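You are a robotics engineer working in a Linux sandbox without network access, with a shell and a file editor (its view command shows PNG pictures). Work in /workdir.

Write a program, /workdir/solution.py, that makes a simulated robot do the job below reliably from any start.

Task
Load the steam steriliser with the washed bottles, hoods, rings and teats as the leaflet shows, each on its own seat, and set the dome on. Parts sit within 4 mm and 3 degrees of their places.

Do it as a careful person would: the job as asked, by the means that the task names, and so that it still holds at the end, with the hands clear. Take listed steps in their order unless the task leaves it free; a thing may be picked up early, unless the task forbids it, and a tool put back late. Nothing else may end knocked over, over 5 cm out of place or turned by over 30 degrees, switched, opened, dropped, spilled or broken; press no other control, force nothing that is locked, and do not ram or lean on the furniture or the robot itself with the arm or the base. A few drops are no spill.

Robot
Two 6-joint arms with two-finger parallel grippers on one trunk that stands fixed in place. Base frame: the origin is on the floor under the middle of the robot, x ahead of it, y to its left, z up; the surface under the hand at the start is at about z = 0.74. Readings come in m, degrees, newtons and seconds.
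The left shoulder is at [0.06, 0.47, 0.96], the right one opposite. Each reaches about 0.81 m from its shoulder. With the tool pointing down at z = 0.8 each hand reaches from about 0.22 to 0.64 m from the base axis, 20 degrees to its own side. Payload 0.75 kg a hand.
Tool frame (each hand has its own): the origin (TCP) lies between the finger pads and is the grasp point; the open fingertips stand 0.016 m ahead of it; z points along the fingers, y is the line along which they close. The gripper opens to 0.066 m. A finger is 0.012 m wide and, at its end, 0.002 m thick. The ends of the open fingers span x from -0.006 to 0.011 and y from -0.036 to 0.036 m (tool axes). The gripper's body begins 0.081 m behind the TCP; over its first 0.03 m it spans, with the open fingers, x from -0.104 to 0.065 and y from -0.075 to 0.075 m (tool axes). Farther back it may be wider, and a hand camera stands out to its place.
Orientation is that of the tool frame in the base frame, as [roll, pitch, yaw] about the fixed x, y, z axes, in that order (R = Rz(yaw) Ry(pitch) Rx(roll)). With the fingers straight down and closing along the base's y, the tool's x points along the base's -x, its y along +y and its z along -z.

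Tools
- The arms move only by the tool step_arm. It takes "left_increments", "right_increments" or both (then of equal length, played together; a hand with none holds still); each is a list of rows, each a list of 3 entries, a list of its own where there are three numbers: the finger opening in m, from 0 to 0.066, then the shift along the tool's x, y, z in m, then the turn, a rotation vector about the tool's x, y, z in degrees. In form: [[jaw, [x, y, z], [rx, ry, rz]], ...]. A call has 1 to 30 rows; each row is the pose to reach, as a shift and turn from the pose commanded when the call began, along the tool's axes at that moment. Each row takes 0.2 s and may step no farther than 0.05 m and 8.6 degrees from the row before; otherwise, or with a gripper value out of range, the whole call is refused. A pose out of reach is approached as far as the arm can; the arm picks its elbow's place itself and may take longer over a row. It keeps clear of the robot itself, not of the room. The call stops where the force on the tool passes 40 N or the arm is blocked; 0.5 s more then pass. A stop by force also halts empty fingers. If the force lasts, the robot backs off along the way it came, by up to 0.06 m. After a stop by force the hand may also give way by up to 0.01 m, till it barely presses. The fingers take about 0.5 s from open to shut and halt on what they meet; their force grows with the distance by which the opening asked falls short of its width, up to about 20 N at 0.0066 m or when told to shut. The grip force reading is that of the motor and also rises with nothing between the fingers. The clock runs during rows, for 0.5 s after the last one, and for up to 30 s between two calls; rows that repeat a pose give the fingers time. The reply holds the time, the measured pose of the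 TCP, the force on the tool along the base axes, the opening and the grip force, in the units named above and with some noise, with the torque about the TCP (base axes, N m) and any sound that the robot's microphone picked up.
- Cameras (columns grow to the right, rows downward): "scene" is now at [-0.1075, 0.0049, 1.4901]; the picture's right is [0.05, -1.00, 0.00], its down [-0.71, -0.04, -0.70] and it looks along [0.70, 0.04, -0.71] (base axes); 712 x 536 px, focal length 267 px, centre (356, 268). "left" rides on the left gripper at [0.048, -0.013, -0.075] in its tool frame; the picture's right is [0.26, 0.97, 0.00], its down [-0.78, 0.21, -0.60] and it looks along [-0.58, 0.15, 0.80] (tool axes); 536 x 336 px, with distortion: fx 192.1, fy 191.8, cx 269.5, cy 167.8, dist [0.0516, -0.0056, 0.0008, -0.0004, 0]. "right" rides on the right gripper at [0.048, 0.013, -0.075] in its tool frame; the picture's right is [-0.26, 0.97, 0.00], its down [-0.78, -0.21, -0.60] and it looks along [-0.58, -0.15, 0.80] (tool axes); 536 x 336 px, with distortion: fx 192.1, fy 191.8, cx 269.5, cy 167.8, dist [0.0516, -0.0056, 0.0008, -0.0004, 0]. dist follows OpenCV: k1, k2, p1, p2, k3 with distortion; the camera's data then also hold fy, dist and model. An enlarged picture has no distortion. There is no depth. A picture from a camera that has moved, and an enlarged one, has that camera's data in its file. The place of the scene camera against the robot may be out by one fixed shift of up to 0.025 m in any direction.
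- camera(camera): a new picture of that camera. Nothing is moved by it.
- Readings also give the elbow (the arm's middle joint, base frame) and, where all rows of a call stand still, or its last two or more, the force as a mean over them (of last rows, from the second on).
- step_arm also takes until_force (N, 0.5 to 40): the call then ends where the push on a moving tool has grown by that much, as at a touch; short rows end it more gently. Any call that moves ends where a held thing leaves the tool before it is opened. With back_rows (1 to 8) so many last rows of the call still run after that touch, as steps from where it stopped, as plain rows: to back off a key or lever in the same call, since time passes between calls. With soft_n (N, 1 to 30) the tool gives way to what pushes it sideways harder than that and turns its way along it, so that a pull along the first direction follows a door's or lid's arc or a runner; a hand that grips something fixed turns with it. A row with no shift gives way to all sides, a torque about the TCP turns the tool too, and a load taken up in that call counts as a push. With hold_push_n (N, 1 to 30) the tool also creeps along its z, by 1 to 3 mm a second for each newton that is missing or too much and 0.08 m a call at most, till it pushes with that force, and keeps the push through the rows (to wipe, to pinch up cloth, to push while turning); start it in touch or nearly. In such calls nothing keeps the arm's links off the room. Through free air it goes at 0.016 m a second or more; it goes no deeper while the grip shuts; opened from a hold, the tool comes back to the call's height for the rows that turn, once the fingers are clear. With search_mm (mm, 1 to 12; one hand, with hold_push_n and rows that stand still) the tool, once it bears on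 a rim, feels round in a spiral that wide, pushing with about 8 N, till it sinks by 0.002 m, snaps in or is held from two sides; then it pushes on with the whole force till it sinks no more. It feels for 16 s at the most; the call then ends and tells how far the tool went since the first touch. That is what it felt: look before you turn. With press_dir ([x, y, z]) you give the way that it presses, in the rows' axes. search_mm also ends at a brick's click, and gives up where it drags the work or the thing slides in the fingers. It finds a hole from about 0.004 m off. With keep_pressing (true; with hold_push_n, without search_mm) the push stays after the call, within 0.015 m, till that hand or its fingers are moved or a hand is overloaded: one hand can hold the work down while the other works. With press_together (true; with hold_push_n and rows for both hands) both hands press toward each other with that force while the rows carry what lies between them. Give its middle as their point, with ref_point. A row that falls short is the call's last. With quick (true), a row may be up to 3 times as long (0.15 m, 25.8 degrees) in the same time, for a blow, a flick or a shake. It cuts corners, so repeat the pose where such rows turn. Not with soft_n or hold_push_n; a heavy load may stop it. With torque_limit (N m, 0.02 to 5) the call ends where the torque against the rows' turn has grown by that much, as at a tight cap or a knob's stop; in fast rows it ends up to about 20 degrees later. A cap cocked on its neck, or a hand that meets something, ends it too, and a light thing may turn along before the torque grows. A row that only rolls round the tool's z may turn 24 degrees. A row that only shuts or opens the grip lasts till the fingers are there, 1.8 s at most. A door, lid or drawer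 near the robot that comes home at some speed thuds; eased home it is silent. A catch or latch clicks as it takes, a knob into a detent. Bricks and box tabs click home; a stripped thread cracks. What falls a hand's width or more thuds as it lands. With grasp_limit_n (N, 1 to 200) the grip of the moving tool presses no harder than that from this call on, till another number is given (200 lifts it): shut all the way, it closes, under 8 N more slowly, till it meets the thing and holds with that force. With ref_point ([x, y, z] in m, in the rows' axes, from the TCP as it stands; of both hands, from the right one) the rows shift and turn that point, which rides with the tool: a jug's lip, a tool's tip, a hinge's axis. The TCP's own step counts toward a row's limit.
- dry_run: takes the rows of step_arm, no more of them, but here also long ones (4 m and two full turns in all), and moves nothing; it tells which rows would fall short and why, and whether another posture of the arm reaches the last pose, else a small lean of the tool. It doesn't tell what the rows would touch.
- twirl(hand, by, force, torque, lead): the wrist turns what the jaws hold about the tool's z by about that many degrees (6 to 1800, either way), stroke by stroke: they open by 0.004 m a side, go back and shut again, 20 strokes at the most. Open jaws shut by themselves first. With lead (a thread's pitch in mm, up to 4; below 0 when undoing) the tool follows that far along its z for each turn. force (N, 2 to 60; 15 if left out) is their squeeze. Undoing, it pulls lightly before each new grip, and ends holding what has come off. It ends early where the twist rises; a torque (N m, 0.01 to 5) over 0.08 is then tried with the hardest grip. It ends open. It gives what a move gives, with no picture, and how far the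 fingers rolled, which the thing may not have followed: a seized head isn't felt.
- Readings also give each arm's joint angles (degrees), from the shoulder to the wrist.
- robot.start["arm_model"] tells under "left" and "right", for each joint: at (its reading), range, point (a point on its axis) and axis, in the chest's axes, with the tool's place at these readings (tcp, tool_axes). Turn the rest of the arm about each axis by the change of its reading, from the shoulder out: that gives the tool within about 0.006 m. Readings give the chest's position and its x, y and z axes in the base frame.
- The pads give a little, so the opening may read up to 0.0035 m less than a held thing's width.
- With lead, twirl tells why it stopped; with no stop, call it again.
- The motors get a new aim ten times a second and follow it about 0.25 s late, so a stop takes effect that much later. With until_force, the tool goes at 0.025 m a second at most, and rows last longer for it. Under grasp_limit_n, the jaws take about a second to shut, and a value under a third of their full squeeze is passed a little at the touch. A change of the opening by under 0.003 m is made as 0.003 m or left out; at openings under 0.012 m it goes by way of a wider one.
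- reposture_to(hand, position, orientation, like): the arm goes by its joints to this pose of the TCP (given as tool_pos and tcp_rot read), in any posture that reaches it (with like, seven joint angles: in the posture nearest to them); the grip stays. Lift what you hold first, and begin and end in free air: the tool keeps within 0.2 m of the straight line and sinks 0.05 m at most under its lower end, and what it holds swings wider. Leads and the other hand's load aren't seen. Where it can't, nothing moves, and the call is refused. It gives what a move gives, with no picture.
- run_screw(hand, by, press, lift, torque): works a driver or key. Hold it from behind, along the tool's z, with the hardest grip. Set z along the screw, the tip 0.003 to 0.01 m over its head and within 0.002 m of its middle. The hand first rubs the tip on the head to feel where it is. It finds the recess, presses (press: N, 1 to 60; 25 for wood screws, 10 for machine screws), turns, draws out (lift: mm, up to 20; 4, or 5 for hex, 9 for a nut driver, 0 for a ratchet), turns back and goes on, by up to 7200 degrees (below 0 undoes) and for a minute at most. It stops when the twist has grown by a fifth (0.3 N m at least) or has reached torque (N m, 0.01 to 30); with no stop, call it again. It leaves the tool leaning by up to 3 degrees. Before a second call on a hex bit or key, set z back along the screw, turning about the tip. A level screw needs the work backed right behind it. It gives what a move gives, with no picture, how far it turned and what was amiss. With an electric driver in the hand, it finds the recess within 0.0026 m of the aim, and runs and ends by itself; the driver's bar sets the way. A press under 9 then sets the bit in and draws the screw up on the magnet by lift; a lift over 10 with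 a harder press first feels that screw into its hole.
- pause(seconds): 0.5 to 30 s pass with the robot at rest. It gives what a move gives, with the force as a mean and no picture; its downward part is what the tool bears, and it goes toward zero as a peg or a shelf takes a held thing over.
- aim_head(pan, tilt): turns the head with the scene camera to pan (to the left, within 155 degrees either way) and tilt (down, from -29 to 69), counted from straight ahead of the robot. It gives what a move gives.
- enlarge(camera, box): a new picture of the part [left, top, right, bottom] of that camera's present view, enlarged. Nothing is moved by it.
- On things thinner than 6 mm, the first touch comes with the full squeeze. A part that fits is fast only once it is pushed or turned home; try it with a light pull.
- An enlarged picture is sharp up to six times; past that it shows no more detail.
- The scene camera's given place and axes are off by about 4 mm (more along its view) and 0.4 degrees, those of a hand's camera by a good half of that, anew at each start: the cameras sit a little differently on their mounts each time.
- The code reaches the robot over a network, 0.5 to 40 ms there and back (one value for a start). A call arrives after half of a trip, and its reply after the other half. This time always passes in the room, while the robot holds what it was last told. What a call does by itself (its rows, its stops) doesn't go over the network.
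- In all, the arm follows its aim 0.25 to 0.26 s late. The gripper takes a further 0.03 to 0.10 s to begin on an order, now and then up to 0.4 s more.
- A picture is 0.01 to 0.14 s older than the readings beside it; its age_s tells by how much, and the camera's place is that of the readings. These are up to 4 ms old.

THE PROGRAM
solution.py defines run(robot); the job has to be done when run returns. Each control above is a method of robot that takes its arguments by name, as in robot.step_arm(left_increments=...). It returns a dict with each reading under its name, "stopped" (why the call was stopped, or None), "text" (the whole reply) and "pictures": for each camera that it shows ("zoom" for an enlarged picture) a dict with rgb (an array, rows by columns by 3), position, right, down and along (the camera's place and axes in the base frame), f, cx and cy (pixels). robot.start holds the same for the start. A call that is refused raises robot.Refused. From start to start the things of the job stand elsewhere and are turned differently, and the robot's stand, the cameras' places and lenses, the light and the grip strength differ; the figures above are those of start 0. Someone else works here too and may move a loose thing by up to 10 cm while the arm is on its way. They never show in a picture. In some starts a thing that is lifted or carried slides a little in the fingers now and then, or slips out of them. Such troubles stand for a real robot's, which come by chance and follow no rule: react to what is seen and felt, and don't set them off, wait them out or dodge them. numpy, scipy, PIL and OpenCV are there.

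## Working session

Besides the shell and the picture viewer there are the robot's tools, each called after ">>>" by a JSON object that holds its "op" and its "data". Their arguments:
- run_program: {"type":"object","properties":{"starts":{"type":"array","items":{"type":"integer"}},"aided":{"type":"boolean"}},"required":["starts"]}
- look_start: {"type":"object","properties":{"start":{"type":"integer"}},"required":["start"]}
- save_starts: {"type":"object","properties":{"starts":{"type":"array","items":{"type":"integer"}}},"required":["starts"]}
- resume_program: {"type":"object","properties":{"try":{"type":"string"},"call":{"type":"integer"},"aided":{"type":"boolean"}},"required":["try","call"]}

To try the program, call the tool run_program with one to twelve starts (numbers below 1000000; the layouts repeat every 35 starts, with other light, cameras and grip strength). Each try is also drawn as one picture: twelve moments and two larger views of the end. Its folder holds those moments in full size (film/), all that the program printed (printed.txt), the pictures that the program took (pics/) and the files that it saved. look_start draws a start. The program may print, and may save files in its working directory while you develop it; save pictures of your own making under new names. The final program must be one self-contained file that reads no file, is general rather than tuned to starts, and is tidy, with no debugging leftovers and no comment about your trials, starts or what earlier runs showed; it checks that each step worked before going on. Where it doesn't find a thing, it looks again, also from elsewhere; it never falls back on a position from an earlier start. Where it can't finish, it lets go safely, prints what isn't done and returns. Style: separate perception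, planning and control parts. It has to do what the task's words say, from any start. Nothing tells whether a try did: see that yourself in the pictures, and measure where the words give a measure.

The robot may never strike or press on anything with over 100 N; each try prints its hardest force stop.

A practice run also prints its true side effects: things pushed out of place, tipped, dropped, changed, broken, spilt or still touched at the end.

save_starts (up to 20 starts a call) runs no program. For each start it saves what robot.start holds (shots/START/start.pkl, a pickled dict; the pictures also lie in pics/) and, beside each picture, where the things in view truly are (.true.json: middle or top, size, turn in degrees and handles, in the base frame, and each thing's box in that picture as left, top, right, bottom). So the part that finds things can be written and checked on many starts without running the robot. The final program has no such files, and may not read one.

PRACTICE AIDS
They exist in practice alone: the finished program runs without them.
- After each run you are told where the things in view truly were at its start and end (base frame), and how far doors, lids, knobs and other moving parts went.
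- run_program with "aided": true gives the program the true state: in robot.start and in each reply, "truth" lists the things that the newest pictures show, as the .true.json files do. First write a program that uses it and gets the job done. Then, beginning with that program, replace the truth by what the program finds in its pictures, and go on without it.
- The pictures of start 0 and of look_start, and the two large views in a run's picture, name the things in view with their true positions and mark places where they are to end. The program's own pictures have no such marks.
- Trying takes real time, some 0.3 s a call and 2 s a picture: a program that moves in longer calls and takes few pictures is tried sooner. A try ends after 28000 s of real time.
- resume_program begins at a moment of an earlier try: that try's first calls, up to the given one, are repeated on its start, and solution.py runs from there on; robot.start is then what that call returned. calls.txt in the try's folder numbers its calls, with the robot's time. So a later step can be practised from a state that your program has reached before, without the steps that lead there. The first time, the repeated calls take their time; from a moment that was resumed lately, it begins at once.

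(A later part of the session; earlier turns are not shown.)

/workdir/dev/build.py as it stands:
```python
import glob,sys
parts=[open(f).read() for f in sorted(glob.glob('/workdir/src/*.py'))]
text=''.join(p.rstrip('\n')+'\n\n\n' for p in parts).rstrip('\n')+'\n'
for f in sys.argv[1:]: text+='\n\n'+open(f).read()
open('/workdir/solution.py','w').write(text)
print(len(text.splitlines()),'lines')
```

```bash
cd /workdir && cat src/30_fitting.py
```

```text
# =====================================================================================
# Perception: fitting shapes to pictures
# =====================================================================================

EDGE_NOISE = 1.0    # pixels; generous, since neighbouring edge points err alike
Fit = namedtuple("Fit", "local change covariance spread found expected")


def camera_pose(data):
    axes = np.array([data["right"], data["down"], data["along"]]).T
    return pose(data["position"], Rotation.from_matrix(axes).as_matrix())


class Picture:
    """A picture with its lens and the frame of the camera that took it."""

    def __init__(self, data, camera):
        self.camera = camera
        self.rgb = cv2.GaussianBlur(np.asarray(data["rgb"], np.float32), (0, 0), 0.7)
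        self.size = np.array(self.rgb.shape[1::-1])
        self.focal = np.array([data["f"], data.get("fy", data["f"])], float)
        self.centre = np.array([data["cx"], data["cy"]], float) - 0.5
        self.distortion = np.array(data.get("dist", np.zeros(5)), float)
        self.covered = np.zeros(self.rgb.shape[:2], np.uint8)

    def project(self, points):
        """Pixels of points given in the camera's frame."""
        flat = points[..., :2] / np.maximum(points[..., 2:], 1e-3)
        if self.distortion.any():
            x, y = np.moveaxis(flat, -1, 0)
            k1, k2, p1, p2, k3 = self.distortion
            r2 = np.minimum(x * x + y * y, 4.0)
            gain = 1 + r2 * (k1 + r2 * (k2 + r2 * k3))
            flat = np.stack([x * gain + 2 * p1 * x * y + p2 * (r2 + 2 * x * x),
                             y * gain + p1 * (r2 + 2 * y * y) + 2 * p2 * x * y], -1)
        return flat * self.focal + self.centre

    def sample(self, pixels):
        """Colours at a two-dimensional array of pixel places."""
        return cv2.remap(self.rgb, np.float32(pixels), None, cv2.INTER_LINEAR, borderMode=cv2.BORDER_REPLICATE)

    def shows(self, pixels, border=3):
        inside = np.all((pixels >= border) & (pixels <= self.size - 1 - border), -1)
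        column, row = np.moveaxis(np.clip(pixels, 0, self.size - 1).astype(int), -1, 0)
        return inside & (self.covered[row, column] == 0)

    def cover(self, points):
        """Leave out the part of the picture behind a convex body."""
        points = apply(inverse(self.camera.place), points)
        points = points[points[:, 2] > 5 * MM]
        if len(points) > 2:
            hull = cv2.convexHull(np.clip(self.project(points), -9000, 9000).astype(np.int32))
            cv2.fillConvexPoly(self.covered, hull, 1)
            cv2.polylines(self.covered, [hull], True, 1, 5)


def in_line(one, other, eye):
    """Whether two things may overlap as seen from the eye."""
    rays = [apply(thing.place, thing.shape.middle) - eye for thing in (one, other)]
    lengths = [norm(ray) for ray in rays]
    widths = [math.asin(1.2 * thing.shape.radius / length) if length > 1.2 * thing.shape.radius else math.pi
              for thing, length in zip((one, other), lengths)]
    return math.acos(np.clip(rays[0] @ rays[1] / lengths[0] / lengths[1], -1, 1)) < sum(widths)


class Outline:
    """The edge points of a thing that a picture should show, with the other things in the way."""

    def __init__(self, picture, thing, others=(), most=None):
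        self.picture, self.thing = picture, thing
        place, eye = self.place(), picture.camera.position
        own_eye = np.linalg.inv(place)[:3, 3]
        edges = thing.shape.edges(own_eye)
        index = np.flatnonzero(edges.facing)
        seen = apply(place, edges.points[index])
        index = index[(seen[:, 2] > 10 * MM) & picture.shows(picture.project(seen))]
        index = index[~hidden_by(thing.shape.opaque, edges.points[index], own_eye)]
        index = index[~hidden_by(DECK, apply(thing.place, edges.points[index]), eye)]
        for other in others:
            if len(index) and other is not thing and in_line(thing, other, eye):
                into = inverse(other.place)
                index = index[~hidden_by(other.shape.body, apply(into @ thing.place, edges.points[index]), apply(into, eye))]
        if most and len(index) > most:
            index = index[np.linspace(0, len(index) - 1, most).astype(int)]
        self.points, self.kinds = edges.points[index], edges.kinds[index]
        self.pixels = self.project()
        along, out = (picture.project(apply(place, self.points + 0.1 * MM * way[index])) - self.pixels
                      for way in (edges.tangents, edges.outward))
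        normals = along[:, ::-1] * [1, -1] / np.maximum(np.linalg.norm(along, axis=1, keepdims=True), 1e-9)
        self.normals = normals * np.where(np.sum(normals * out, 1, keepdims=True) < 0, -1, 1)

    def __len__(self):
        return len(self.points)

    def place(self):
        return inverse(self.picture.camera.place) @ self.thing.place * [1, self.thing.squash, 1, 1]

    def project(self):
        return self.picture.project(apply(self.place(), self.points))

    def is_tinted(self):
        """Whether the colour inside the edges mostly stands out from plain grey, too."""
        if not len(self):
            return False
        inner, weights = self.picture.sample([self.pixels - 2 * self.normals])[0], CONTRASTS[self.kinds]
        return np.median(np.sum(np.log(inner + 8) * weights[:, :3], 1) / weights[:, 3]) > 1.1

    def evidence(self, pixels, gap=2.0):
        """How well (-1 to 1) the colours either side of each edge point agree, for rows of shifted outlines."""
        weights = CONTRASTS[self.kinds]
        inner, outer = (self.picture.sample(pixels + side * gap * self.normals) + 8 for side in (-1, 1))
        step = np.einsum("mnc,nc->mn", np.log(inner / outer), (weights[:, :3] / weights[:, 3:]).astype(np.float32))
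        return np.clip(step, -1, 1) * (self.kinds != LINE) * self.picture.shows(pixels)

    def match(self, reach):
        """Look across each edge for the like edge in the picture: its offset in pixels and how sure it is."""
        step = 0.5 if reach <= 6 else 1.0
        gap, half = int(2 / step), int(1 / step)
        offsets = np.arange(-int(reach / step) - gap - 1, int(reach / step) + gap + 2) * step
        sideways = self.normals[:, None, ::-1] * [1, -1]
        track = self.pixels[:, None] + offsets[:, None] * self.normals[:, None]
        colours = sum(self.picture.sample(track + side * sideways) for side in (-1, 0, 1)) / 3
        weights = CONTRASTS[self.kinds]
        level = np.sum(np.log(colours + 8) * weights[:, None, :3], -1) / weights[:, 3:]
        before, here, after = level[:, :-2 * gap], level[:, gap:-gap], level[:, 2 * gap:]
        slope = np.linalg.norm(colours[:, 2 * half:] - colours[:, :-2 * half], axis=2)[:, gap - half:half - gap]
        line = (self.kinds == LINE)[:, None]
        strength = np.where(line, before + after - 2 * here, slope)
        sure = np.clip(np.where(line, np.minimum(before, after) - here, before - after), 0, 1)
        offsets = offsets[gap + 1:-gap - 1]
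        left, mid, right = strength[:, :-2], strength[:, 1:-1], strength[:, 2:]
        sure = sure[:, 1:-1] * ((mid >= left) & (mid > right))
        merit = sure * np.sqrt(np.maximum(mid, 0)) * np.exp(-0.7 * (offsets / reach) ** 2)
        pick = np.arange(len(merit)), merit.argmax(1)
        bend = np.maximum(2 * mid[pick] - left[pick] - right[pick], 1e-6)
        return offsets[pick[1]] + step * np.clip((right[pick] - left[pick]) / (2 * bend), -0.5, 0.5), sure[pick]


def rough_change(outlines, slopes, start):
    """Search a grid along the unknowns that move the outlines most; also tells the grid's step in pixels."""
    stacked = np.concatenate(slopes)
    _, sizes, ways = np.linalg.svd(stacked.reshape(-1, stacked.shape[2]) / math.sqrt(len(stacked)), full_matrices=False)
    count = min(3, int(np.sum(sizes > 1.5)))
    if count == 0:
        return start, 0.0
    step = max(2.0, (np.prod(5 * sizes[:count]) / 4000) ** (1 / count))
    axes = [np.arange(-int(2.5 * size / step + 0.5), int(2.5 * size / step + 0.5) + 1) * step / size for size in sizes[:count]]
    shifts = (np.stack(np.meshgrid(*axes), -1).reshape(-1, count) - ways[:count] @ start) @ ways[:count]
    score = sum(outline.evidence(outline.pixels + np.einsum("nak,mk->mna", slope, shifts), max(2.0, 0.7 * step)).sum(1)
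                for outline, slope in zip(outlines, slopes))
    return start + shifts[np.argmax(score / len(stacked) - 0.01 * np.sum((start + shifts) ** 2, 1))], step


def robust_update(across, offsets, sure, change, scale):
    """The step of the unknowns that best explains the edges' offsets, heeding outliers little; with its information."""
    update = np.zeros(len(change))
    for width in (2 * scale, 1.5 * scale, scale, scale):
        weight = sure**2 / (1 + ((offsets - across @ update) / width) ** 2) ** 2 / max(EDGE_NOISE, scale) ** 2
        information = across.T @ (weight[:, None] * across) + np.eye(len(change))
        update = np.linalg.solve(information, across.T @ (weight * offsets) - change)
    return update, information


def locate(frame, unknowns, pictures, shown, others, start=None):
    """Fit a frame (a thing, or what carries the camera) so that the things `shown` match the pictures.

    `unknowns` are the twists by which the frame may be off; a seventh row is its squash. The frame itself is left
    as it was. The fit tells, for each thing shown, how many edge points were expected and how many were found.
    """
    home, squash, size = frame.local, frame.squash, unknowns.shape[1]

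    def linearise(change, most=None):
        outlines, moves = None, []
        for twist in (change + 1e-3 * np.eye(size + 1, size, -1)) @ unknowns.T:
            frame.local, frame.squash = twisted(home, twist[:6]), squash + twist[6:].sum()
            if outlines is None:
                outlines = list(filter(len, (Outline(picture, thing, others, most) for picture in pictures for thing in shown)))
            else:
                moves.append([(outline.project() - outline.pixels) / 1e-3 for outline in outlines])
        frame.local, frame.squash = home, squash
        return outlines, [np.stack(move, -1) for move in zip(*moves)]

    found, expected = Counter(), Counter()
    nothing = Fit(home, np.zeros(size), np.eye(size), np.linalg.norm(unknowns, axis=1), found, expected)
    change = nothing.change if start is None else start
    outlines, slopes = linearise(change, max(20, 200 // max(len(shown), 1)))
    if not outlines:
        return nothing
    change, step = rough_change(outlines, slopes, change)
    for reach in [reach for reach in (18, 12, 8) if reach < 3 * step] + [5, 3, 2]:
        for _ in range(3):
            outlines, slopes = linearise(change)
            if not outlines:
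                return nothing
            offsets, sure = np.concatenate([outline.match(reach) for outline in outlines], axis=1)
            across = np.concatenate([np.einsum("nak,na->nk", slope, o.normals) for o, slope in zip(outlines, slopes)])
            update, information = robust_update(across, offsets, sure, change, max(0.5, reach / 4))
            change = change + update
            if np.sqrt(np.mean((across @ update) ** 2)) < reach / 6:
                break
    hits = (sure > 0.4) & (np.abs(offsets - across @ update) < 1.2)
    for outline, hit in zip(outlines, np.split(hits, np.cumsum([len(outline) for outline in outlines]))):
        found[outline.thing] += int(hit[outline.kinds != LILAC].sum())
        expected[outline.thing] += int(np.sum(outline.kinds != LILAC))
    covariance = np.linalg.inv(information)
    return Fit(twisted(home, unknowns[:6] @ change), change, covariance, np.sqrt(np.diag(unknowns @ covariance @ unknowns.T)),
               found, expected)


def support(fit):
    """The share of the expected edge points that a fit found."""
    return sum(fit.found.values()) / max(sum(fit.expected.values()), 12)


def credit(fit):
    """Like support, but it favours the fit that rests on more edge points."""
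    return sum(fit.found.values()) / (sum(fit.expected.values()) + 20)


def scan(picture, kind, region, height, rotation=None, coarseness=1, tile=20):
    """Places in a region (x0, y0, x1, y1) where the picture looks like a thing of this kind, best first."""
    xs, ys = (np.arange(region[axis], region[axis + 2], 3 * MM * coarseness) for axis in (0, 1))
    score = np.zeros((len(xs), len(ys)), np.float32)
    into = inverse(picture.camera.place)
    for i, j in itertools.product(range(0, len(xs), tile), range(0, len(ys), tile)):
        spots = np.stack(np.meshgrid(xs[i:i + tile], ys[j:j + tile], [height], indexing="ij"), -1).reshape(-1, 3)
        probe = Thing(kind, pose(spots.mean(0), rotation), shape=kind.mark)
        outline = Outline(picture, probe, most=48)
        if len(outline) >= 12:
            points = apply(outline.place(), outline.points) + ((spots - probe.position) @ into[:3, :3].T)[:, None]
            block = score[i:i + tile, j:j + tile]
            evidence = outline.evidence(picture.project(points), 2.5 * coarseness)
            block[:] = evidence.sum(1).reshape(block.shape) / max(len(outline), 30)
    peaks = np.argwhere((score >= cv2.dilate(score, np.ones((7, 7)))) & (score > 0.2))
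    return sorted(((float(score[i, j]), pose([xs[i], ys[j], height], rotation)) for i, j in peaks), key=lambda peak: -peak[0])
```

```bash
cd /workdir && cp solution.py old/solution_ctx14_clean.py && echo "STATE['limit'] = 11" > dev/lim.py && python3 dev/build.py dev/hooks.py dev/trace.py dev/lim.py
```

```text
2146 lines
```

>>> {"op": "run_program", "data": {"starts": [27]}}

```text
start 27: the program ran to its end; ended at 469 s after 328 calls; force stops 0; side effects: none; picture: runs/050_start27/film.png
truly, at the start (base frame, m): steam steriliser middle [0.376, 0.15, 0.832], turned -90.0 degrees; purple washed hood middle [0.411, 0.566, 0.767], turned -90.0 degrees; purple washed ring middle [0.337, 0.566, 0.754], turned -90.0 degrees; purple washed bottle middle [0.493, 0.492, 0.79], turned 90.0 degrees; amber teat middle [0.269, 0.566, 0.765], turned -90.0 degrees; purple washed hood middle [0.411, 0.492, 0.767], turned -90.0 degrees; purple washed ring middle [0.337, 0.492, 0.754], turned -90.0 degrees; amber teat middle [0.269, 0.492, 0.765], turned -90.0 degrees; purple washed bottle middle [0.493, 0.566, 0.79], turned 90.0 degrees; purple washed bottle middle [0.493, 0.418, 0.79], turned 90.0 degrees; purple washed hood middle [0.411, 0.418, 0.767], turned -90.0 degrees; purple washed ring middle [0.337, 0.418, 0.754], turned -90.0 degrees; upper rack middle [0.288, -0.096, 0.762], turned -86.0 degrees; amber teat middle [0.269, 0.418, 0.765], turned -90.0 degrees; purple washed bottle middle [0.493, 0.344, 0.79], turned 90.0 degrees; purple washed hood middle [0.411, 0.344, 0.767], turned -90.0 degrees
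truly, at the end (base frame, m): steam steriliser middle [0.376, 0.15, 0.832], turned -90.0 degrees; purple washed ring middle [0.337, 0.566, 0.754], turned -90.0 degrees; purple washed bottle middle [0.325, 0.098, 0.846], turned 130.0 degrees; amber teat middle [0.269, 0.566, 0.765], turned -90.0 degrees; purple washed hood middle [0.376, 0.08, 0.823], turned 25.0 degrees; purple washed ring middle [0.438, 0.151, 0.912], turned -100.0 degrees; amber teat middle [0.269, 0.492, 0.765], turned -90.0 degrees; purple washed bottle middle [0.425, 0.201, 0.846], turned 50.0 degrees; purple washed bottle middle [0.324, 0.201, 0.846], turned 61.0 degrees; purple washed hood middle [0.377, 0.221, 0.823], turned -130.0 degrees; purple washed ring middle [0.337, 0.418, 0.754], turned -90.0 degrees; upper rack middle [0.376, 0.151, 0.921], turned -90.0 degrees; amber teat middle [0.269, 0.418, 0.765], turned -90.0 degrees; purple washed hood middle [0.306, 0.15, 0.823], turned -40.0 degrees; steriliser dome middle [0.486, -0.215, 0.833], turned -90.0 degrees; purple washed ring middle [0.337, 0.344, 0.754], turned -90.0 degrees
Setback: a loose thing is not seen where it was, and may be in the way.
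END [328 469s] real 614
```

```bash
cd /workdir && cp old/solution_ctx14_clean.py solution.py && awk '/PICK bottle/{f=1} /PICK rack/{f=0} f' runs/050_start27/trace.txt | grep -E "PICK|refit|inhand|SETBACK|REST|SURVEY" | cut -c1-190
```

```text
[128 199s] PICK bottle left tilt 10 yaws -60 -30 (0.506 0.349 0.744) -> (0.439 0.105 0.800)
[132 209s]   refit bottle   True sup 0.69 n 66 chi 0.3 (0.6 0.1 -0.2 0.0 0.0 0.0) sd (0.4 0.4 0.7)
[138 215s]   refit bottle   True sup 0.70 n 55 chi 0.6 (-0.7 0.1 -0.3 0.0 0.0 0.0) sd (0.2 0.2 0.6)
[141 220s]   inhand bottle True  sup 0.70 chi 0.7 (0.0 -0.3 0.2 0.3 -0.3 -0.1) sup 0.74 chi 0.2 (-0.0 -0.4 0.4 0.4 -0.3 -0.1) n 74 sq 1.000
[146 227s]   inhand bottle True  sup 0.73 chi 0.8 (-0.5 0.1 0.2 0.1 -0.6 -0.0) sup 0.74 chi 0.2 (-0.6 0.0 -0.9 0.1 -0.9 -0.0) n 73 sq 1.000
[149 230s]   inhand bottle True  sup 0.77 chi 0.8 (-0.3 0.4 0.1 -0.1 -0.5 0.0) sup 0.74 chi 0.2 (-0.4 0.4 -0.5 -0.1 -0.7 0.0) n 73 sq 1.000
[151 232s]   inhand bottle True  sup 0.70 chi 0.9 (-0.4 -0.8 0.1 0.6 -0.5 -0.1) sup 0.70 chi 0.3 (-0.5 -1.3 -0.5 0.9 -0.8 -0.1) n 74 sq 1.000
[153 234s]   inhand bottle True  sup 0.70 chi 0.8 (-0.5 0.0 0.1 0.1 -0.6 -0.0) sup 0.68 chi 0.2 (-0.6 -0.1 -0.5 0.1 -0.8 -0.0) n 73 sq 1.000
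[155 236s] REST bottle  level 0.65 askew 0.67 n 79 (0.9 0.0 0.4 0.0) askew (0.9 1.0 0.7 0.0) sd 0.4
[156 238s] PICK bottle left tilt 0 yaws 50 10 (0.506 0.572 0.744) -> (0.439 0.206 0.800)
[160 247s]   refit bottle   True sup 0.71 n 65 chi 0.1 (-0.0 -0.2 0.1 0.0 0.0 0.0) sd (0.4 0.4 0.7)
[162 249s] SETBACK a loose thing is not seen where it was, and may be in the way
[169 254s] SURVEY 20 ste 0.86/0.87 0.2|tra 0.83/0.78 0.3|dom 0.94/0.94 0.0|rac 0.73/0.74 0.0|rin 0.93/0.93 0.0|rin 0.95/0.95 0.0|rin 0.92/0.92 0.0|rin 0.92/0.92 0.0|tea 0.68/0.69 0.0|tea 0.6
[169 254s] PICK bottle left tilt 20 yaws -45 -85 (0.506 0.572 0.744) -> (0.439 0.206 0.800)
[173 262s]   refit bottle   True sup 0.81 n 78 chi 0.4 (0.4 0.7 0.2 0.0 0.0 0.0) sd (0.4 0.4 0.6)
[178 268s]   refit bottle   True sup 0.78 n 65 chi 0.4 (-0.3 0.4 0.2 0.0 0.0 0.0) sd (0.2 0.2 0.4)
[182 273s]   inhand bottle True  sup 0.81 chi 1.2 (-1.2 -0.1 0.1 0.2 -0.3 -0.1) sup 0.79 chi 0.3 (-1.2 -0.3 0.6 0.4 -0.2 -0.1) n 73 sq 1.000
[187 282s]   inhand bottle True  sup 0.80 chi 1.4 (-1.6 0.2 0.1 0.1 -0.5 -0.0) sup 0.82 chi 0.3 (-1.8 0.1 -0.4 0.1 -0.8 0.0) n 74 sq 1.000
[190 284s]   inhand bottle True  sup 0.81 chi 1.4 (-1.5 -0.0 0.1 0.2 -0.5 -0.1) sup 0.85 chi 0.3 (-1.9 -0.2 -0.2 0.3 -0.8 -0.1) n 73 sq 1.000
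[192 287s]   inhand bottle True  sup 0.82 chi 1.2 (-1.1 0.6 0.0 -0.2 -0.3 0.1) sup 0.81 chi 0.3 (-1.7 0.4 -0.3 -0.1 -0.7 0.1) n 73 sq 1.000
[194 289s]   inhand bottle True  sup 0.80 chi 1.2 (-1.0 0.3 0.1 -0.0 -0.2 0.0) sup 0.81 chi 0.3 (-1.0 0.3 0.4 0.0 -0.2 0.0) n 74 sq 1.000
[196 291s] REST bottle  level 0.77 askew 0.76 n 83 (0.9 0.0 0.2 0.0) askew (0.8 0.6 0.4 0.0) sd 0.3
[197 293s] PICK bottle left tilt 20 yaws -45 -5 (0.506 0.498 0.744) -> (0.338 0.105 0.800)
[201 300s]   refit bottle   True sup 0.80 n 77 chi 0.4 (0.1 0.8 0.3 0.0 0.0 0.0) sd (0.4 0.4 0.6)
[206 305s]   refit bottle   True sup 0.82 n 68 chi 0.3 (-0.1 -0.4 -0.1 0.0 0.0 0.0) sd (0.2 0.2 0.4)
[209 310s]   inhand bottle True  sup 0.82 chi 0.4 (0.0 -0.0 0.1 0.1 -0.2 -0.1) sup 0.82 chi 0.2 (0.1 0.0 0.5 0.2 -0.0 -0.1) n 71 sq 1.000
[214 319s]   inhand bottle True  sup 0.89 chi 0.4 (-0.2 0.2 0.2 0.0 -0.3 -0.0) sup 0.89 chi 0.2 (-0.3 0.2 -0.3 -0.0 -0.4 -0.0) n 70 sq 1.000
[218 322s]   inhand bottle True  sup 0.87 chi 0.4 (-0.2 0.1 0.1 0.0 -0.3 -0.0) sup 0.86 chi 0.2 (-0.3 0.1 -0.4 -0.0 -0.5 -0.0) n 71 sq 1.000
[220 325s]   inhand bottle True  sup 0.85 chi 0.5 (-0.4 0.3 0.2 -0.0 -0.4 0.0) sup 0.84 chi 0.2 (-0.6 0.2 -0.6 -0.1 -0.7 0.0) n 71 sq 1.000
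[222 327s]   inhand bottle True  sup 0.79 chi 0.5 (-0.2 -0.2 0.1 0.2 -0.3 -0.1) sup 0.79 chi 0.2 (-0.4 -0.3 -0.6 0.2 -0.6 -0.1) n 70 sq 1.000
[224 329s] REST bottle  level 0.77 askew 0.76 n 83 (1.2 0.0 0.1 0.0) askew (1.7 0.7 0.5 0.0) sd 0.5
[225 331s] PICK bottle left tilt 20 yaws -10 -40 (0.506 0.424 0.744) -> (0.338 0.206 0.800)
[229 338s]   refit bottle   True sup 0.77 n 74 chi 0.4 (1.2 0.2 -0.0 0.0 0.0 0.0) sd (0.5 0.2 0.6)
[234 343s]   refit bottle   True sup 0.78 n 65 chi 1.1 (-1.6 -0.3 -0.2 0.0 0.0 0.0) sd (0.2 0.1 0.4)
[239 350s]   inhand bottle True  sup 0.89 chi 0.6 (-0.5 -0.1 0.0 0.2 -0.1 -0.1) sup 0.88 chi 0.2 (-0.6 -0.2 -0.2 0.3 -0.2 -0.1) n 74 sq 1.000
[244 357s]   inhand bottle True  sup 0.80 chi 0.8 (-1.0 -0.3 0.1 0.3 -0.5 -0.1) sup 0.76 chi 0.2 (-1.2 -0.4 -0.5 0.3 -0.7 -0.1) n 74 sq 1.000
[247 360s]   inhand bottle True  sup 0.78 chi 0.6 (-0.2 0.4 -0.1 -0.0 0.0 0.0) sup 0.76 chi 0.3 (-0.6 0.5 -0.8 -0.1 -0.4 0.1) n 74 sq 1.000
[250 364s]   inhand bottle True  sup 0.77 chi 0.5 (-0.3 0.0 -0.0 0.2 -0.1 -0.1) sup 0.78 chi 0.2 (-0.3 -0.0 0.1 0.2 -0.0 -0.1) n 74 sq 1.000
[252 366s]   inhand bottle True  sup 0.74 chi 1.3 (-1.8 -0.4 0.3 0.4 -0.9 -0.1) sup 0.75 chi 0.3 (-2.1 -0.5 -0.7 0.4 -1.3 -0.1) n 74 sq 1.000
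[254 367s]   inhand bottle True  sup 0.76 chi 1.3 (-1.8 -0.3 0.3 0.3 -1.0 -0.1) sup 0.77 chi 0.3 (-2.1 -0.4 -0.7 0.3 -1.3 -0.1) n 74 sq 1.000
[256 369s] REST bottle  level 0.69 askew 0.71 n 82 (1.1 0.0 0.2 0.0) askew (0.7 1.4 1.4 0.0) sd 0.4
[264 376s] SURVEY 20 ste 0.82/0.83 0.4|tra 0.86/0.76 0.2|dom 0.94/0.94 0.0|rac 0.74/0.74 0.0|rin 0.92/0.91 0.0|rin 0.97/0.97 0.1|rin 0.95/0.95 0.1|rin 0.92/0.92 0.0|tea 0.64/0.67 0.1|tea 0.6
```

```bash
cd /workdir && cat src/20_outline.py | head -150; grep -n -A32 "^def bottle" src/25_things.py; grep -n -B1 -A6 "^BOTTLE" src/25_things.py
```

```text
# =====================================================================================
# Shapes: the edges that a thing shows to a camera, and what it hides
# =====================================================================================

# An edge is told by a contrast: weights of log red, green and blue, and the step that counts as sure.
GREEN, PURPLE, LILAC, AMBER, SLATE, WHITE, DARK, BRIGHT, LINE = range(9)
CONTRASTS = np.array([
    [-1.0, 1.0, 0.0, 0.12],
    [0.0, -1.0, 1.0, 0.16],
    [0.0, -1.0, 1.0, 0.08],
    [1.0, 0.0, -1.0, 0.35],
    [-1.0, 0.0, 1.0, 0.30],
    [1.0, -1.0, 0.0, 0.16],
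    [-0.33, -0.34, -0.33, 0.35],
    [0.33, 0.34, 0.33, 0.25],
    [0.33, 0.34, 0.33, 0.10],
])
Edges = namedtuple("Edges", "points tangents outward kinds facing")


def revolve(radial, axial, angles):
    return np.stack(np.broadcast_arrays(radial * np.cos(angles), radial * np.sin(angles), axial), -1)


def spread(length, spacing):
    count = max(1, int(length / spacing + 0.5))
    return (np.arange(count) + 0.5) / count


class Circle:
    """A circular edge round a vertical axis. Directions are (radial, axial): `outward` points off the colour,
    and the edge is seen where all its `faces` are turned to the eye."""

    def __init__(self, radius, height, kind, outward=(1, 0), spacing=3, faces=((0, 1),)):
        angles = 2 * np.pi * spread(2 * np.pi * radius, spacing)
        self.points = revolve(radius, height, angles) * MM
        self.tangents = revolve(1.0, 0.0, angles + np.pi / 2)
        self.outward = revolve(*outward, angles)
        self.faces = np.array([revolve(*face, angles) for face in faces])
        self.kinds = np.full(len(angles), kind)

    def edges(self, eye):
        facing = np.all(np.sum(self.faces * (eye - self.points), 2) > 0, 0)
        return Edges(self.points, self.tangents, self.outward, self.kinds, facing)


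class Lathe:
    """Outline of a turned shape. The profile (radius, height in mm) runs outward, up and inward."""

    def __init__(self, profile, kind, centre=(0, 0), spacing=3):
        self.profile = np.array(profile, float) * MM
        self.centre = np.array([*centre, 0.0]) * MM
        self.kind = kind
        steps = np.diff(self.profile, axis=0)
        lengths = np.linalg.norm(steps, axis=1)
        normals = np.c_[steps[:, 1], -steps[:, 0]] / lengths[:, None]
        corners = []
        for i in range(1, len(steps)):
            if steps[i - 1, 0] * steps[i, 1] > steps[i - 1, 1] * steps[i, 0]:
                angles = 2 * np.pi * spread(2 * np.pi * self.profile[i, 0], spacing * MM)
                corners.append([revolve(*self.profile[i], angles), revolve(1.0, 0.0, angles + np.pi / 2),
                                revolve(*normals[i - 1], angles), revolve(*normals[i], angles)])
        self.corners = [np.concatenate(column) for column in zip(*corners)]
        self.walls = np.array([[*(self.profile[i] + share * steps[i]), *normals[i], side]
                               for i in np.flatnonzero(normals[:, 0] > 0.05)
                               for share in spread(lengths[i], spacing * MM) for side in (-1, 1)])

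    def edges(self, eye):
        eye = eye - self.centre
        points, tangents, before, after = self.corners
        grazed = (np.sum(before * (eye - points), 1) > 0) != (np.sum(after * (eye - points), 1) > 0)
        radius, height, radial, axial, side = self.walls.T
        cosine = (radial * radius - axial * (eye[2] - height)) / (radial * max(math.hypot(*eye[:2]), 1e-6))
        angles = math.atan2(eye[1], eye[0]) + side * np.arccos(np.clip(cosine, -1, 1))
        points = np.r_[points, revolve(radius, height, angles)] + self.centre
        return Edges(points, np.r_[tangents, revolve(-axial, radial, angles)],
                     np.r_[before + after, revolve(radial, axial, angles)],
                     np.full(len(points), self.kind), np.r_[grazed, np.abs(cosine) < 0.95])


class Block:
    """Outline of a square shape. The profile is (half width, height) in mm, from the bottom up."""

    def __init__(self, profile, kind, spacing=2):
        self.kind = kind
        profile = np.array([(0, profile[0][1]), *profile, (0, profile[-1][1])], float)
        steps = np.diff(profile, axis=0)
        normals = np.c_[steps[:, 1], -steps[:, 0]] / np.linalg.norm(steps, axis=1, keepdims=True)
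        rows = []
        for side in np.arange(4) * np.pi / 2:
            def corner(level, turn):
                return revolve(profile[level, 0] * math.sqrt(2), profile[level, 1], side + turn * np.pi / 4)

            for i in range(1, len(profile) - 1):
                face = revolve(*normals[i], side)
                rows.append([corner(i, -1), corner(i, 1), revolve(*normals[i - 1], side), face])
                if i < len(profile) - 2:
                    rows.append([corner(i, 1), corner(i + 1, 1), face, revolve(*normals[i], side + np.pi / 2)])
        self.samples = np.array([[(start + share * (end - start)) * MM, (end - start) / norm(end - start), one, other]
                                 for start, end, one, other in rows for share in spread(norm(end - start), spacing)])

    def edges(self, eye):
        points, tangents, one, other = np.moveaxis(self.samples, 1, 0)
        grazed = (np.sum(one * (eye - points), 1) > 0) != (np.sum(other * (eye - points), 1) > 0)
        return Edges(points, tangents, one + other, np.full(len(points), self.kind), grazed)


class Wire:
    """Straight edges, each given as (start, end, outward) in mm."""

    def __init__(self, segments, kind, spacing=1.5):
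        self.kind = kind
        self.samples = np.array([[(start + share * (end - start)) * MM, (end - start) / norm(end - start), outward]
                                 for start, end, outward in np.array(segments, float)
                                 for share in spread(norm(end - start), spacing)])

    def edges(self, eye):
        points, tangents, outward = np.moveaxis(self.samples, 1, 0)
        return Edges(points, tangents, outward, np.full(len(points), self.kind), np.ones(len(points), bool))


def solid(profile, centre=(0, 0), hollow=False):
    """Rows (x, y, z0, z1, r0, r1, hollow) of the cone frusta under a profile."""
    return [[*centre, z0, z1, r0, r1, hollow] for (r0, z0), (r1, z1) in zip(profile, profile[1:]) if z1 > z0]


def hidden_by(frusta, points, eye):
    """Which of the points cannot be seen from the eye for the frusta."""
    x, y, z0, z1, r0, r1, hollow = frusta.T[:, None, :]
    ray = eye - points
    rise = np.where(np.abs(ray[:, 2:]) < 1e-9, 1e-9, ray[:, 2:])
    skin = 1.5 * MM / np.linalg.norm(ray, axis=1, keepdims=True)
    enter, leave = np.sort([(z0 - points[:, 2:]) / rise, (z1 - points[:, 2:]) / rise], axis=0)
    enter, leave = np.maximum(enter, skin), np.minimum(leave, 1.0)
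    slope = (r1 - r0) / (z1 - z0)
    radius = r0 + slope * (points[:, 2:] - z0) - 0.4 * MM * (1 - hollow)
    dx, dy = points[:, :1] - x, points[:, 1:2] - y
    a = ray[:, :1] ** 2 + ray[:, 1:2] ** 2 - (slope * rise) ** 2
    b = dx * ray[:, :1] + dy * ray[:, 1:2] - radius * slope * rise
    nearest = np.clip(-b / np.where(a > 1e-12, a, 1e-12), enter, leave)
    depth = np.array([(a * t + 2 * b) * t + dx**2 + dy**2 - radius**2 for t in (enter, nearest, leave)])
    return ((enter < leave) & (depth.min(0) < 0) & ((hollow == 0) | (depth.max(0) > 0))).any(1)


class Shape:
    """What a thing looks like. Opaque frusta hide all edges, clear ones those of other things."""

    def __init__(self, features, opaque=(), clear=()):
        self.features = features
        self.opaque, self.body = (np.array(rows, float).reshape(-1, 7) * ([MM] * 6 + [1])
109:def bottle_kind():
110-    features = [Circle(radius, height, PURPLE, (0, way), faces=[(1, 0)])
111-                for radius, height, way in ((25.7, 21.9, -1), (26.55, 32.5, 1), (26.55, 82.9, -1), (26.55, 87.7, 1))]
112-    shape = Shape(features, clear=solid([(17.5, 0), (17.5, 14), (26.5, 27), (26.5, 92)]))
113-    return make_kind("bottle", shape, [(0, 0, 0, 20, 19), (0, 0, 20, 92, 26.5)],
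114-                     Handling(53, 76, 12, 54, [(58, 3.0), (16, 1.5), (2, 2.0)], lying=90))
115-
116-
117-def ring_kind():
118-    profile = [(0, 0), (23.25, 0), (23.25, 11), (21.3, 11), (21.3, 19.5), (20.45, 20.4), (0, 20.4)]
119-    shape = Shape([Lathe(profile, PURPLE), Circle(13.67, 20.4, BRIGHT, (-1, 0))], solid(profile))
120-    return make_kind("ring", shape, [(0, 0, 0, 20.4, 23.25)],
121-                     Handling(46.5, 10, 12, 9, [(11, 1.5), (1.5, 2.3)], lying=103, rises=(4, -4)))
122-
123-
124-def teat_kind():
125-    profile = [(0, 3.65), (18.25, 3.65), (18.25, 6.3), (12.2, 6.3), (12.2, 18.4), (11.5, 20), (4.9, 27.5), (4.95, 34.3),
126-               (5.73, 37.7), (3.7, 41.3), (0, 42)]
127-    bulk = [(0, 0, 0, 6.3, 18.25), (0, 0, 6.3, 23, 12.2), (0, 0, 23, 42, 6)]
128-    return make_kind("teat", Shape([Lathe(profile, AMBER, spacing=2)], solid(profile)), bulk,
129-                     Handling(24.4, 16, 8, 5, [(6, 0.9), (1, 1.6)], soft=True, tilts=range(-90, 91), lying=110))
130-
131-
132-TRAY, STERILISER, RACK, DOME = tray_kind(), steriliser_kind(), rack_kind(), dome_kind()
133-HOOD, BOTTLE, RING, TEAT = hood_kind(), bottle_kind(), ring_kind(), teat_kind()
134-
135-# The leaflet's steps: what is placed, what carries its seats, where these lie, and the height of its foot.
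136-LEAFLET = [
137-    (HOOD, STERILISER, PADS, FLOOR),
138-    (BOTTLE, STERILISER, PEGS, FLOOR),
139-    (RACK, STERILISER, [(0, 0)], FLANGE),
140-    (RING, RACK, DISCS, 4.0),
141-    (TEAT, RACK, COLLARS, 6.0),
```

```bash
cd /workdir && cat src/50_planning.py
```

```text
# =====================================================================================
# Planning: what goes where, in which grip, by which way
# =====================================================================================

# start and goal are poses of the thing, each turned so that the tool is at `pose @ grip`.
Move = namedtuple("Move", "cost arm thing grip start goal")
TILTS = (0, 10, 20, 30, 37, 44, 50, 56, 59)     # of the hand against the thing's axis, if it stands
TOPPLED_TILTS = [side * tilt for tilt in (37, 44, 50, 56, 59, 75, 90, 105, 120, 135, 150) for side in (1, -1)]
BENDS = (0.0, 0.08, 0.16)       # how far the middle of a route may be drawn in, where a straight one is out of reach
SLACKS = (9 * MM, 2 * MM)       # the reach that a move keeps in reserve: ample if it can, else the least that will do
FINGER_PLAY = 6 * MM
TRAVEL_MARGIN = 9 * MM
LOOKOUTS = [(0.25, 0.25), (0.3, 0.1), (0.42, 0.25), (0.42, 0.45), (0.25, 0.45)]      # for the left hand; mirrored for the right
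# What must be kept clear of, as pillars (x, y, radius, top): the table, and the robot's own stand.
SURROUNDINGS = [(0, 0, 9, TABLE), (DECK_EDGE - DECK_RADIUS, 0, DECK_RADIUS + 5 * MM, DECK_TOP + 15 * MM),
                (0.06, 0.47, 0.1, 0.99), (0.06, -0.47, 0.1, 0.99)]
FURNITURE = np.array([(1.21, 0, 1, 1.02), (-0.29, 0.585, 0.06, 0.91)])      # likewise the leaflet, and a counter's corner
HOVER = 8 * MM      # the height at which a thing is drawn out from under the deck


def grip_of(kind, tilt, rise=0):
    """The tool's pose in the frame of the thing that it holds."""
    axes = tool_axes(0, tilt)
    return pose((kind.handling.height + rise) * MM * UP - axes @ (PAD - kind.handling.depth * MM * UP), axes)


def grips(kind, places, slack):
    """The grips, each with its cost, that may serve for a thing in these poses; unusual ones only where all is tight."""
    tilts = TOPPLED_TILTS if max(map(tilt_of, places)) > 45 else TILTS
    rises = (0, *kind.handling.rises) if slack == min(SLACKS) else (0,)
    return [(abs(rise) / 2, grip_of(kind, tilt, rise)) for rise in rises for tilt in tilts if tilt in kind.handling.tilts]


def open_width(kind):
    return min(WIDE_OPEN, kind.handling.width * MM + 2 * FINGER_PLAY)


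def lift_off(kind):
    """How far (mm) a thing is raised before it is seen to be in the hand; its route takes it on from there."""
    return min(kind.handling.lift, 55)


def pillars_of(thing):
    x, y, z0, z1, radius = thing.kind.bulk.T
    foot, head = apply(thing.place, np.c_[x, y, z0]), apply(thing.place, np.c_[x, y, z1])
    top = np.maximum(foot[:, 2], head[:, 2]) + radius * norm(thing.place[:2, 2])
    return np.c_[(foot + head)[:, :2] / 2, radius + np.linalg.norm((head - foot)[:, :2], axis=1) / 2, top]


def loaded_hand_points(arm, load, grip):
    return np.r_[hand_points(arm.side, open_width(load.kind)), apply(inverse(grip), bulk_points(load.kind))]


def offsets(points, pillars, within):
    """For the pillars and points that come within a distance: which points, how far beside, and how far above."""
    low, high = points.min(0), points.max(0)
    outside = np.linalg.norm(pillars[:, :2] - np.clip(pillars[:, :2], low[:2], high[:2]), axis=1) - pillars[:, 2]
    x, y, radius, top = pillars[(outside < within) & (low[2] - pillars[:, 3] < within)].T[:, :, None]
    near = points[:, 2] < top.max(initial=0) + within
    return near, np.hypot(points[near, 0] - x, points[near, 1] - y) - radius, points[near, 2] - top


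def clearances(points, padding, pillars, within=30 * MM):
    """The least distance of the padded points from each pillar that is near."""
    near, beside, above = offsets(points, pillars, within)
    gaps = np.where(np.minimum(beside, above) > 0, np.hypot(beside, above), np.maximum(beside, above))
    return np.r_[(gaps - padding[near]).min(1, initial=within), within]


def lift_needed(points, pillars, margin):
    """How far the points must rise to clear the pillars by a margin."""
    _, beside, above = offsets(points, pillars, margin)
    return (margin - above[beside < margin]).max(initial=0.0)


def sweep(arm, start, end, bend):
    """Poses from a start to an end, bent toward the shoulder, and turning that way round in which the wrist can follow."""
    middle = between(start, end, 0.5)
    aside = [wrap(tool_yaw(place) - bearing(place[:3, 3] - arm.chain.shoulder)) for place in (start, middle, end)]
    if abs(wrap(aside[1] - (aside[0] + aside[2]) / 2)) > 90:
        middle = twisted(middle, np.r_[0, 0, 0, 0, 0, 180])
    middle[:3, 3] -= polar(bend, bearing(middle[:3, 3] - arm.chain.shoulder))
    poses = []
    for one, other in ((start, middle), (middle, end)):
        count = 1 + int(norm(difference(other, one) / [0.015, 0.015, 1, 8, 8, 8]))
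        poses += [between(one, other, share) for share in np.arange(count) / count]
    return poses + [end]


def arch(least):
    """Heights that rise once and sink once, and are nowhere below the least height there or next to there."""
    least = np.max([least, np.r_[least[1:], 0], np.r_[0, least[:-1]]], 0)
    return np.minimum(np.maximum.accumulate(least), np.maximum.accumulate(least[::-1])[::-1])


def raised_in_reach(arm, place, height):
    """A pose raised toward a height, as far as the arm reaches with ease."""
    higher = (at_height(place, step) for step in np.arange(height, place[2, 3], -10 * MM)[::-1])
    return [place, *itertools.takewhile(lambda step: arm.reaches(step, 9 * MM), higher)][-1]


class Planner:
    """Chooses moves and routes for the room as it is known."""

    def __init__(self, arms, room):
        self.arms, self.room = arms, room

    def pillars(self, *without, leeway=0.0):
        """All that must be kept clear of, with each thing widened by the leeway."""
        furniture = [] if self.room.origin is None else FURNITURE + [*self.room.origin, 0, 0]
        things = [pillars_of(thing) + [0, 0, leeway, 0] for thing in self.room if thing not in without]
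        return np.vstack([SURROUNDINGS, *furniture, *things])

    def next_seat(self, kind):
        """The free seat, with its carrier, that is farthest from the left arm, which has to reach over the nearer ones."""
        return max(self.room.free_seats(kind), key=lambda seat: norm(seat[0][:3, 3] - self.arms[0].chain.shoulder))

    def stances(self, arm, thing, place, grip, lift, slack):
        """The best few ways (cost, the place turned about the thing's axis) to hold a thing there, and lifted, in this grip.

        The fingers have to close nearly level, so that they can come straight down on either side of it.
        """
        hand, pillars = hand_points(arm.side, open_width(thing.kind)), self.pillars(thing)
        padding = np.interp(hand[:, 2], [-80 * MM, 10 * MM], [4 * MM, 0])
        ahead = bearing(place[:3, 3] - arm.chain.shoulder)
        options = []
        for angle in range(0, 360, thing.kind.period or 5):
            turned = place @ upright([0, 0, 0], angle)
            ends = [turned @ grip, raised(turned @ grip, (lift + 10) * MM)]
            aside, tilt = abs(wrap(tool_yaw(ends[0]) - ahead)), 180 - tilt_of(ends[0])
            stretch = max(arm.chain.stretch(end) for end in ends)
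            if aside < 130 and tilt < 65 and stretch < 0.63 and abs(ends[0][2, 1]) < 0.26:
                gaps = clearances(apply(ends[0], hand), padding, pillars)
                if gaps.min() > 0:
                    cost = (4 * np.exp(-gaps / (4 * MM)).sum() + 0.3 * (aside / 90) ** 2 + 0.2 * ((tilt - 15) / 30) ** 2
                            + math.exp((stretch - 0.595) / 0.015))
                    options.append((cost, turned, ends))
        reachable = (option[:2] for option in sorted(options, key=lambda option: option[0])
                     if all(arm.reaches(end, slack) for end in option[2]))
        return list(itertools.islice(reachable, 3))

    def turned_for_grip(self, arm, goal):
        """The goal of the held thing, turned anew for the way in which it now sits in the hand; None if there is no way."""
        thing, grip = arm.held, inverse(arm.held.local)
        return next((turned for slack in SLACKS
                     for _, turned in self.stances(arm, thing, goal, grip, thing.kind.handling.lift, slack)
                     if self.has_route(arm, arm.tool.place, turned, thing, grip, slack)), None)

    def moves(self, arm, starts, goal, slack):
        """The ways for an arm to bring one of several like things, {thing: its pose}, to the goal."""
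        kind = next(iter(starts)).kind
        for grip_cost, grip in grips(kind, [*starts.values(), goal], slack):
            for thing, place in starts.items():
                gives = self.stances(arm, thing, goal, grip, kind.handling.lift, slack)
                takes = self.stances(arm, thing, place, grip, lift_off(kind), slack) if gives else []
                for (take_cost, start), (give_cost, end) in itertools.product(takes, gives):
                    turn_cost = norm(difference(end, start)[3:]) / 90 * (1.0 if kind.period else 0.1)
                    yield Move(grip_cost + take_cost + give_cost + turn_cost, arm, thing, grip, start, end)

    def has_route(self, arm, tool, goal, thing, grip, slack):
        return self.route(arm, tool, goal @ grip, TRAVEL_MARGIN + 6 * MM, thing, grip, slack / 3)[1]

    def direct_move(self, arms, starts, goal, slack):
        """The best move for which there is a whole route, or None."""
        moves = sorted((move for arm in arms for move in self.moves(arm, starts, goal, slack)), key=lambda move: move.cost)
        return next((move for move in moves[:60]
                     if self.has_route(move.arm, move.start @ move.grip, move.goal, move.thing, move.grip, slack)), None)

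    def room_at(self, thing, places):
        """For each of the poses, how far a thing there would be from whatever stands nearest."""
        others, body = np.array([row for row in self.pillars(thing) if row[3] > TABLE + 5 * MM]), bulk_points(thing.kind)
        return [clearances(apply(place, body) * [1, 1, 0], np.zeros(len(body)), others, 60 * MM).min() for place in places]

    def free_spots(self, thing, inset, span):
        """Spots, each with the room round the thing there: in from the table's edge, and in a span left of the origin."""
        spots = [self.room.ground(np.r_[self.room.origin + [TABLE_TOP[0] + inset + x, y], TABLE])
                 for x in np.arange(0, 0.23, 0.015) for y in np.arange(*span, 0.015)]
        return [(spot, gap) for spot, gap in zip(spots, self.room_at(thing, map(pose, spots))) if gap > 15 * MM]

    def handovers(self, thing, taker):
        """Poses on the bare table, right of the steriliser, at which a thing has room; near to an arm and turned to suit it."""
        shoulder = taker.chain.shoulder
        for inset in (0.105, 0.075):
            spots = sorted((spot for spot, _ in self.free_spots(thing, inset, (-0.38, -0.1))), key=lambda s: norm(s - shoulder))
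            for spot, turn in itertools.product(spots[:9:3], (0, 15, -15) if thing.kind.period else (0,)):
                yield upright(spot, bearing(spot - shoulder) + turn)

    def clearings(self, thing):
        """Spots, well apart, at which a thing has room; the roomy and the near ones first."""
        spots, chosen = self.free_spots(thing, 0.075, (-0.3, 0.45)), []
        for spot, _ in sorted(spots, key=lambda entry: norm(entry[0] - thing.position) - 4 * entry[1]):
            if all(norm(spot - other) > 0.07 for other in chosen):
                chosen.append(spot)
        return chosen[:8]

    def stopovers(self, thing, goal, slack):
        """Poses in which a thing can be set down on its way to the goal, each with the arms that may bring it there.

        A fallen thing is stood up in a clearing, or first laid there anew; any thing may be handed on to the other arm.
        """
        def goes_on(arms, start, end):
            return self.direct_move(arms, {thing: start}, end, slack) is not None

        if not any(self.stances(arm, thing, thing.place, grip, lift_off(thing.kind), slack)
                   for arm in self.arms for _, grip in grips(thing.kind, [thing.place], slack)):
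            return
        if self.room.has_fallen(thing):
            stands, lying = [pose(spot) for spot in self.clearings(thing)], thing.kind.handling.lying
            stands = [stand for stand in stands if goes_on(self.arms, stand, goal)]
            yield from ((self.arms, stand) for stand in stands)
            for stand, way in itertools.product(stands, range(0, 360, 45) if lying else ()):
                on_side = resting(thing.kind, rot(polar(lying, way)), stand[:3, 3])
                if self.room_at(thing, [on_side])[0] > 8 * MM and goes_on(self.arms, on_side, stand):
                    yield self.arms, on_side
        for giver, taker in itertools.permutations(self.arms):
            yield from (([giver], spot) for spot in self.handovers(thing, taker) if goes_on([taker], spot, goal))

    def room_makers(self, thing):
        """Moves that take a small loose neighbour, which leaves the fingers little room, away from a thing."""
        def gap(other, spot):
            gripped = apply(thing.place, thing.kind.handling.height * MM * UP)
            return norm((spot - gripped)[:2]) - other.kind.radius - thing.kind.radius

        neighbours = [other for other in filter(self.room.is_loose, self.room)
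                      if other is not thing and other.kind.count > 1 and gap(other, other.position) < 20 * MM]
        for other in sorted(neighbours, key=lambda other: gap(other, other.position)):
            yield from (self.direct_move(self.arms, {other: other.place}, pose(spot), min(SLACKS))
                        for spot in self.clearings(other) if gap(other, spot) > 40 * MM)

    def next_move(self, things, goal):
        """The move that seats one of the things or takes it to a stopover; fallen ones go first, as they may be in the way."""
        groups = [[thing] for thing in things if self.room.has_fallen(thing)]
        groups.append(list(itertools.filterfalse(self.room.has_fallen, things)))
        for group, slack in itertools.product(filter(None, groups), SLACKS):
            detours = (self.direct_move(arms, {thing: thing.place}, stopover, slack)
                       for thing in group for arms, stopover in self.stopovers(thing, goal, slack))
            move = self.direct_move(self.arms, {thing: thing.place for thing in group}, goal, slack)
            move = move or next(filter(None, detours), None)
            if move:
                return move
        return next((move for thing in things for move in self.room_makers(thing) if move), None)

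    def way_out(self, arm):
        """The level shift that draws a thing just gripped from under the deck, if it may reach under that."""
        thing, hovering = arm.held, raised(arm.tool.place, HOVER)
        body, pillars = loaded_hand_points(arm, thing, inverse(thing.local)), self.pillars(*self.room.stack(thing))
        depth = max(DECK_EDGE + 30 * MM + thing.kind.radius - thing.position[0], 0)

        def merit(shift):
            gaps = clearances(apply(shift @ hovering, body), np.zeros(len(body)), pillars, 0.75 * HOVER)
            return arm.reaches(shift @ hovering), gaps.min()

        return max((pose([depth, slope * depth, 0]) for slope in (0, -0.5, 0.5, -1, 1, -2, 2)), key=merit)

    def viewpoint(self, move):
        """A pose of the tool, short of the thing, from which its camera sees it well."""
        take, kind = move.start @ move.grip, move.thing.kind
        level = upright(apply(move.start, kind.handling.height * MM * UP) - kind.handling.height * MM * UP, tool_yaw(take))
        short = level @ pose([-50 * MM, 0, 40 * MM])
        steep = short @ grip_of(kind, min(20, 180 - tilt_of(take)))
        return steep if move.arm.reaches(raised(steep, 40 * MM), 3 * MM) else short @ inverse(level) @ take

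    def inspection(self, thing):
        """The arm that is nearest to a thing, and a pose from which its camera sees it."""
        arm = min(self.arms, key=lambda arm: norm(thing.position - arm.chain.shoulder))
        middle = apply(thing.place, thing.shape.middle)
        ahead = bearing(middle - arm.chain.shoulder)
        return arm, pose(middle + polar(-50 * MM, ahead, 60 * MM), tool_axes(ahead, 15))

    @staticmethod
    def lookouts(arm, kind):
        """Poses from which a hand's camera looks over its side of the table, well above any thing of this kind."""
        side, height = np.sign(arm.chain.shoulder[1]), TABLE + max(kind.bulk[:, 3].max(), 0.09) + 0.05
        spots = [np.array([x, y * side, height]) for x, y in LOOKOUTS]
        return [pose(spot, tool_axes(bearing(spot - arm.chain.shoulder), 0)) for spot in spots]

    def route(self, arm, start, end, margin, load=None, grip=None, slack=0.0, leeway=0.0):
        """Poses of the tool that lead up from the start and across to the lowest clear pose over the end.

        Where the arm reaches higher, they are raised until they stay clear of things that are moved by the leeway.
        If no way is in reach, the straight one is cut where the reach ends; the second result tells whether it is whole.
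        """
        body = hand_points(arm.side, arm.jaw) if load is None else loaded_hand_points(arm, load, grip)

        def clear_heights(across, play):
            pillars = self.pillars(*(self.room.stack(load) if load else ()), leeway=play)
            return np.array([place[2, 3] + lift_needed(apply(place, body), pillars, margin) for place in across])

        def way(bend):
            across = sweep(arm, start, end, bend)
            least = clear_heights(across, 0)
            for i, place in enumerate(across):
                while least[i] < 1.2 and arm.chain.cramped(arm.joints_for(at_height(place, least[i])), 6):
                    least[i] += 10 * MM
            path = list(map(at_height, across, arch(least)))
            if leeway:
                path = [raised_in_reach(arm, place, height) for place, height in zip(path, arch(clear_heights(across, leeway)))]
            path = path[:1] + list(itertools.takewhile(lambda place: arm.reaches(place, slack), path[1:]))
            return path, len(path) == len(across)

        return next((found for found in map(way, BENDS) if found[1]), None) or way(0)
```

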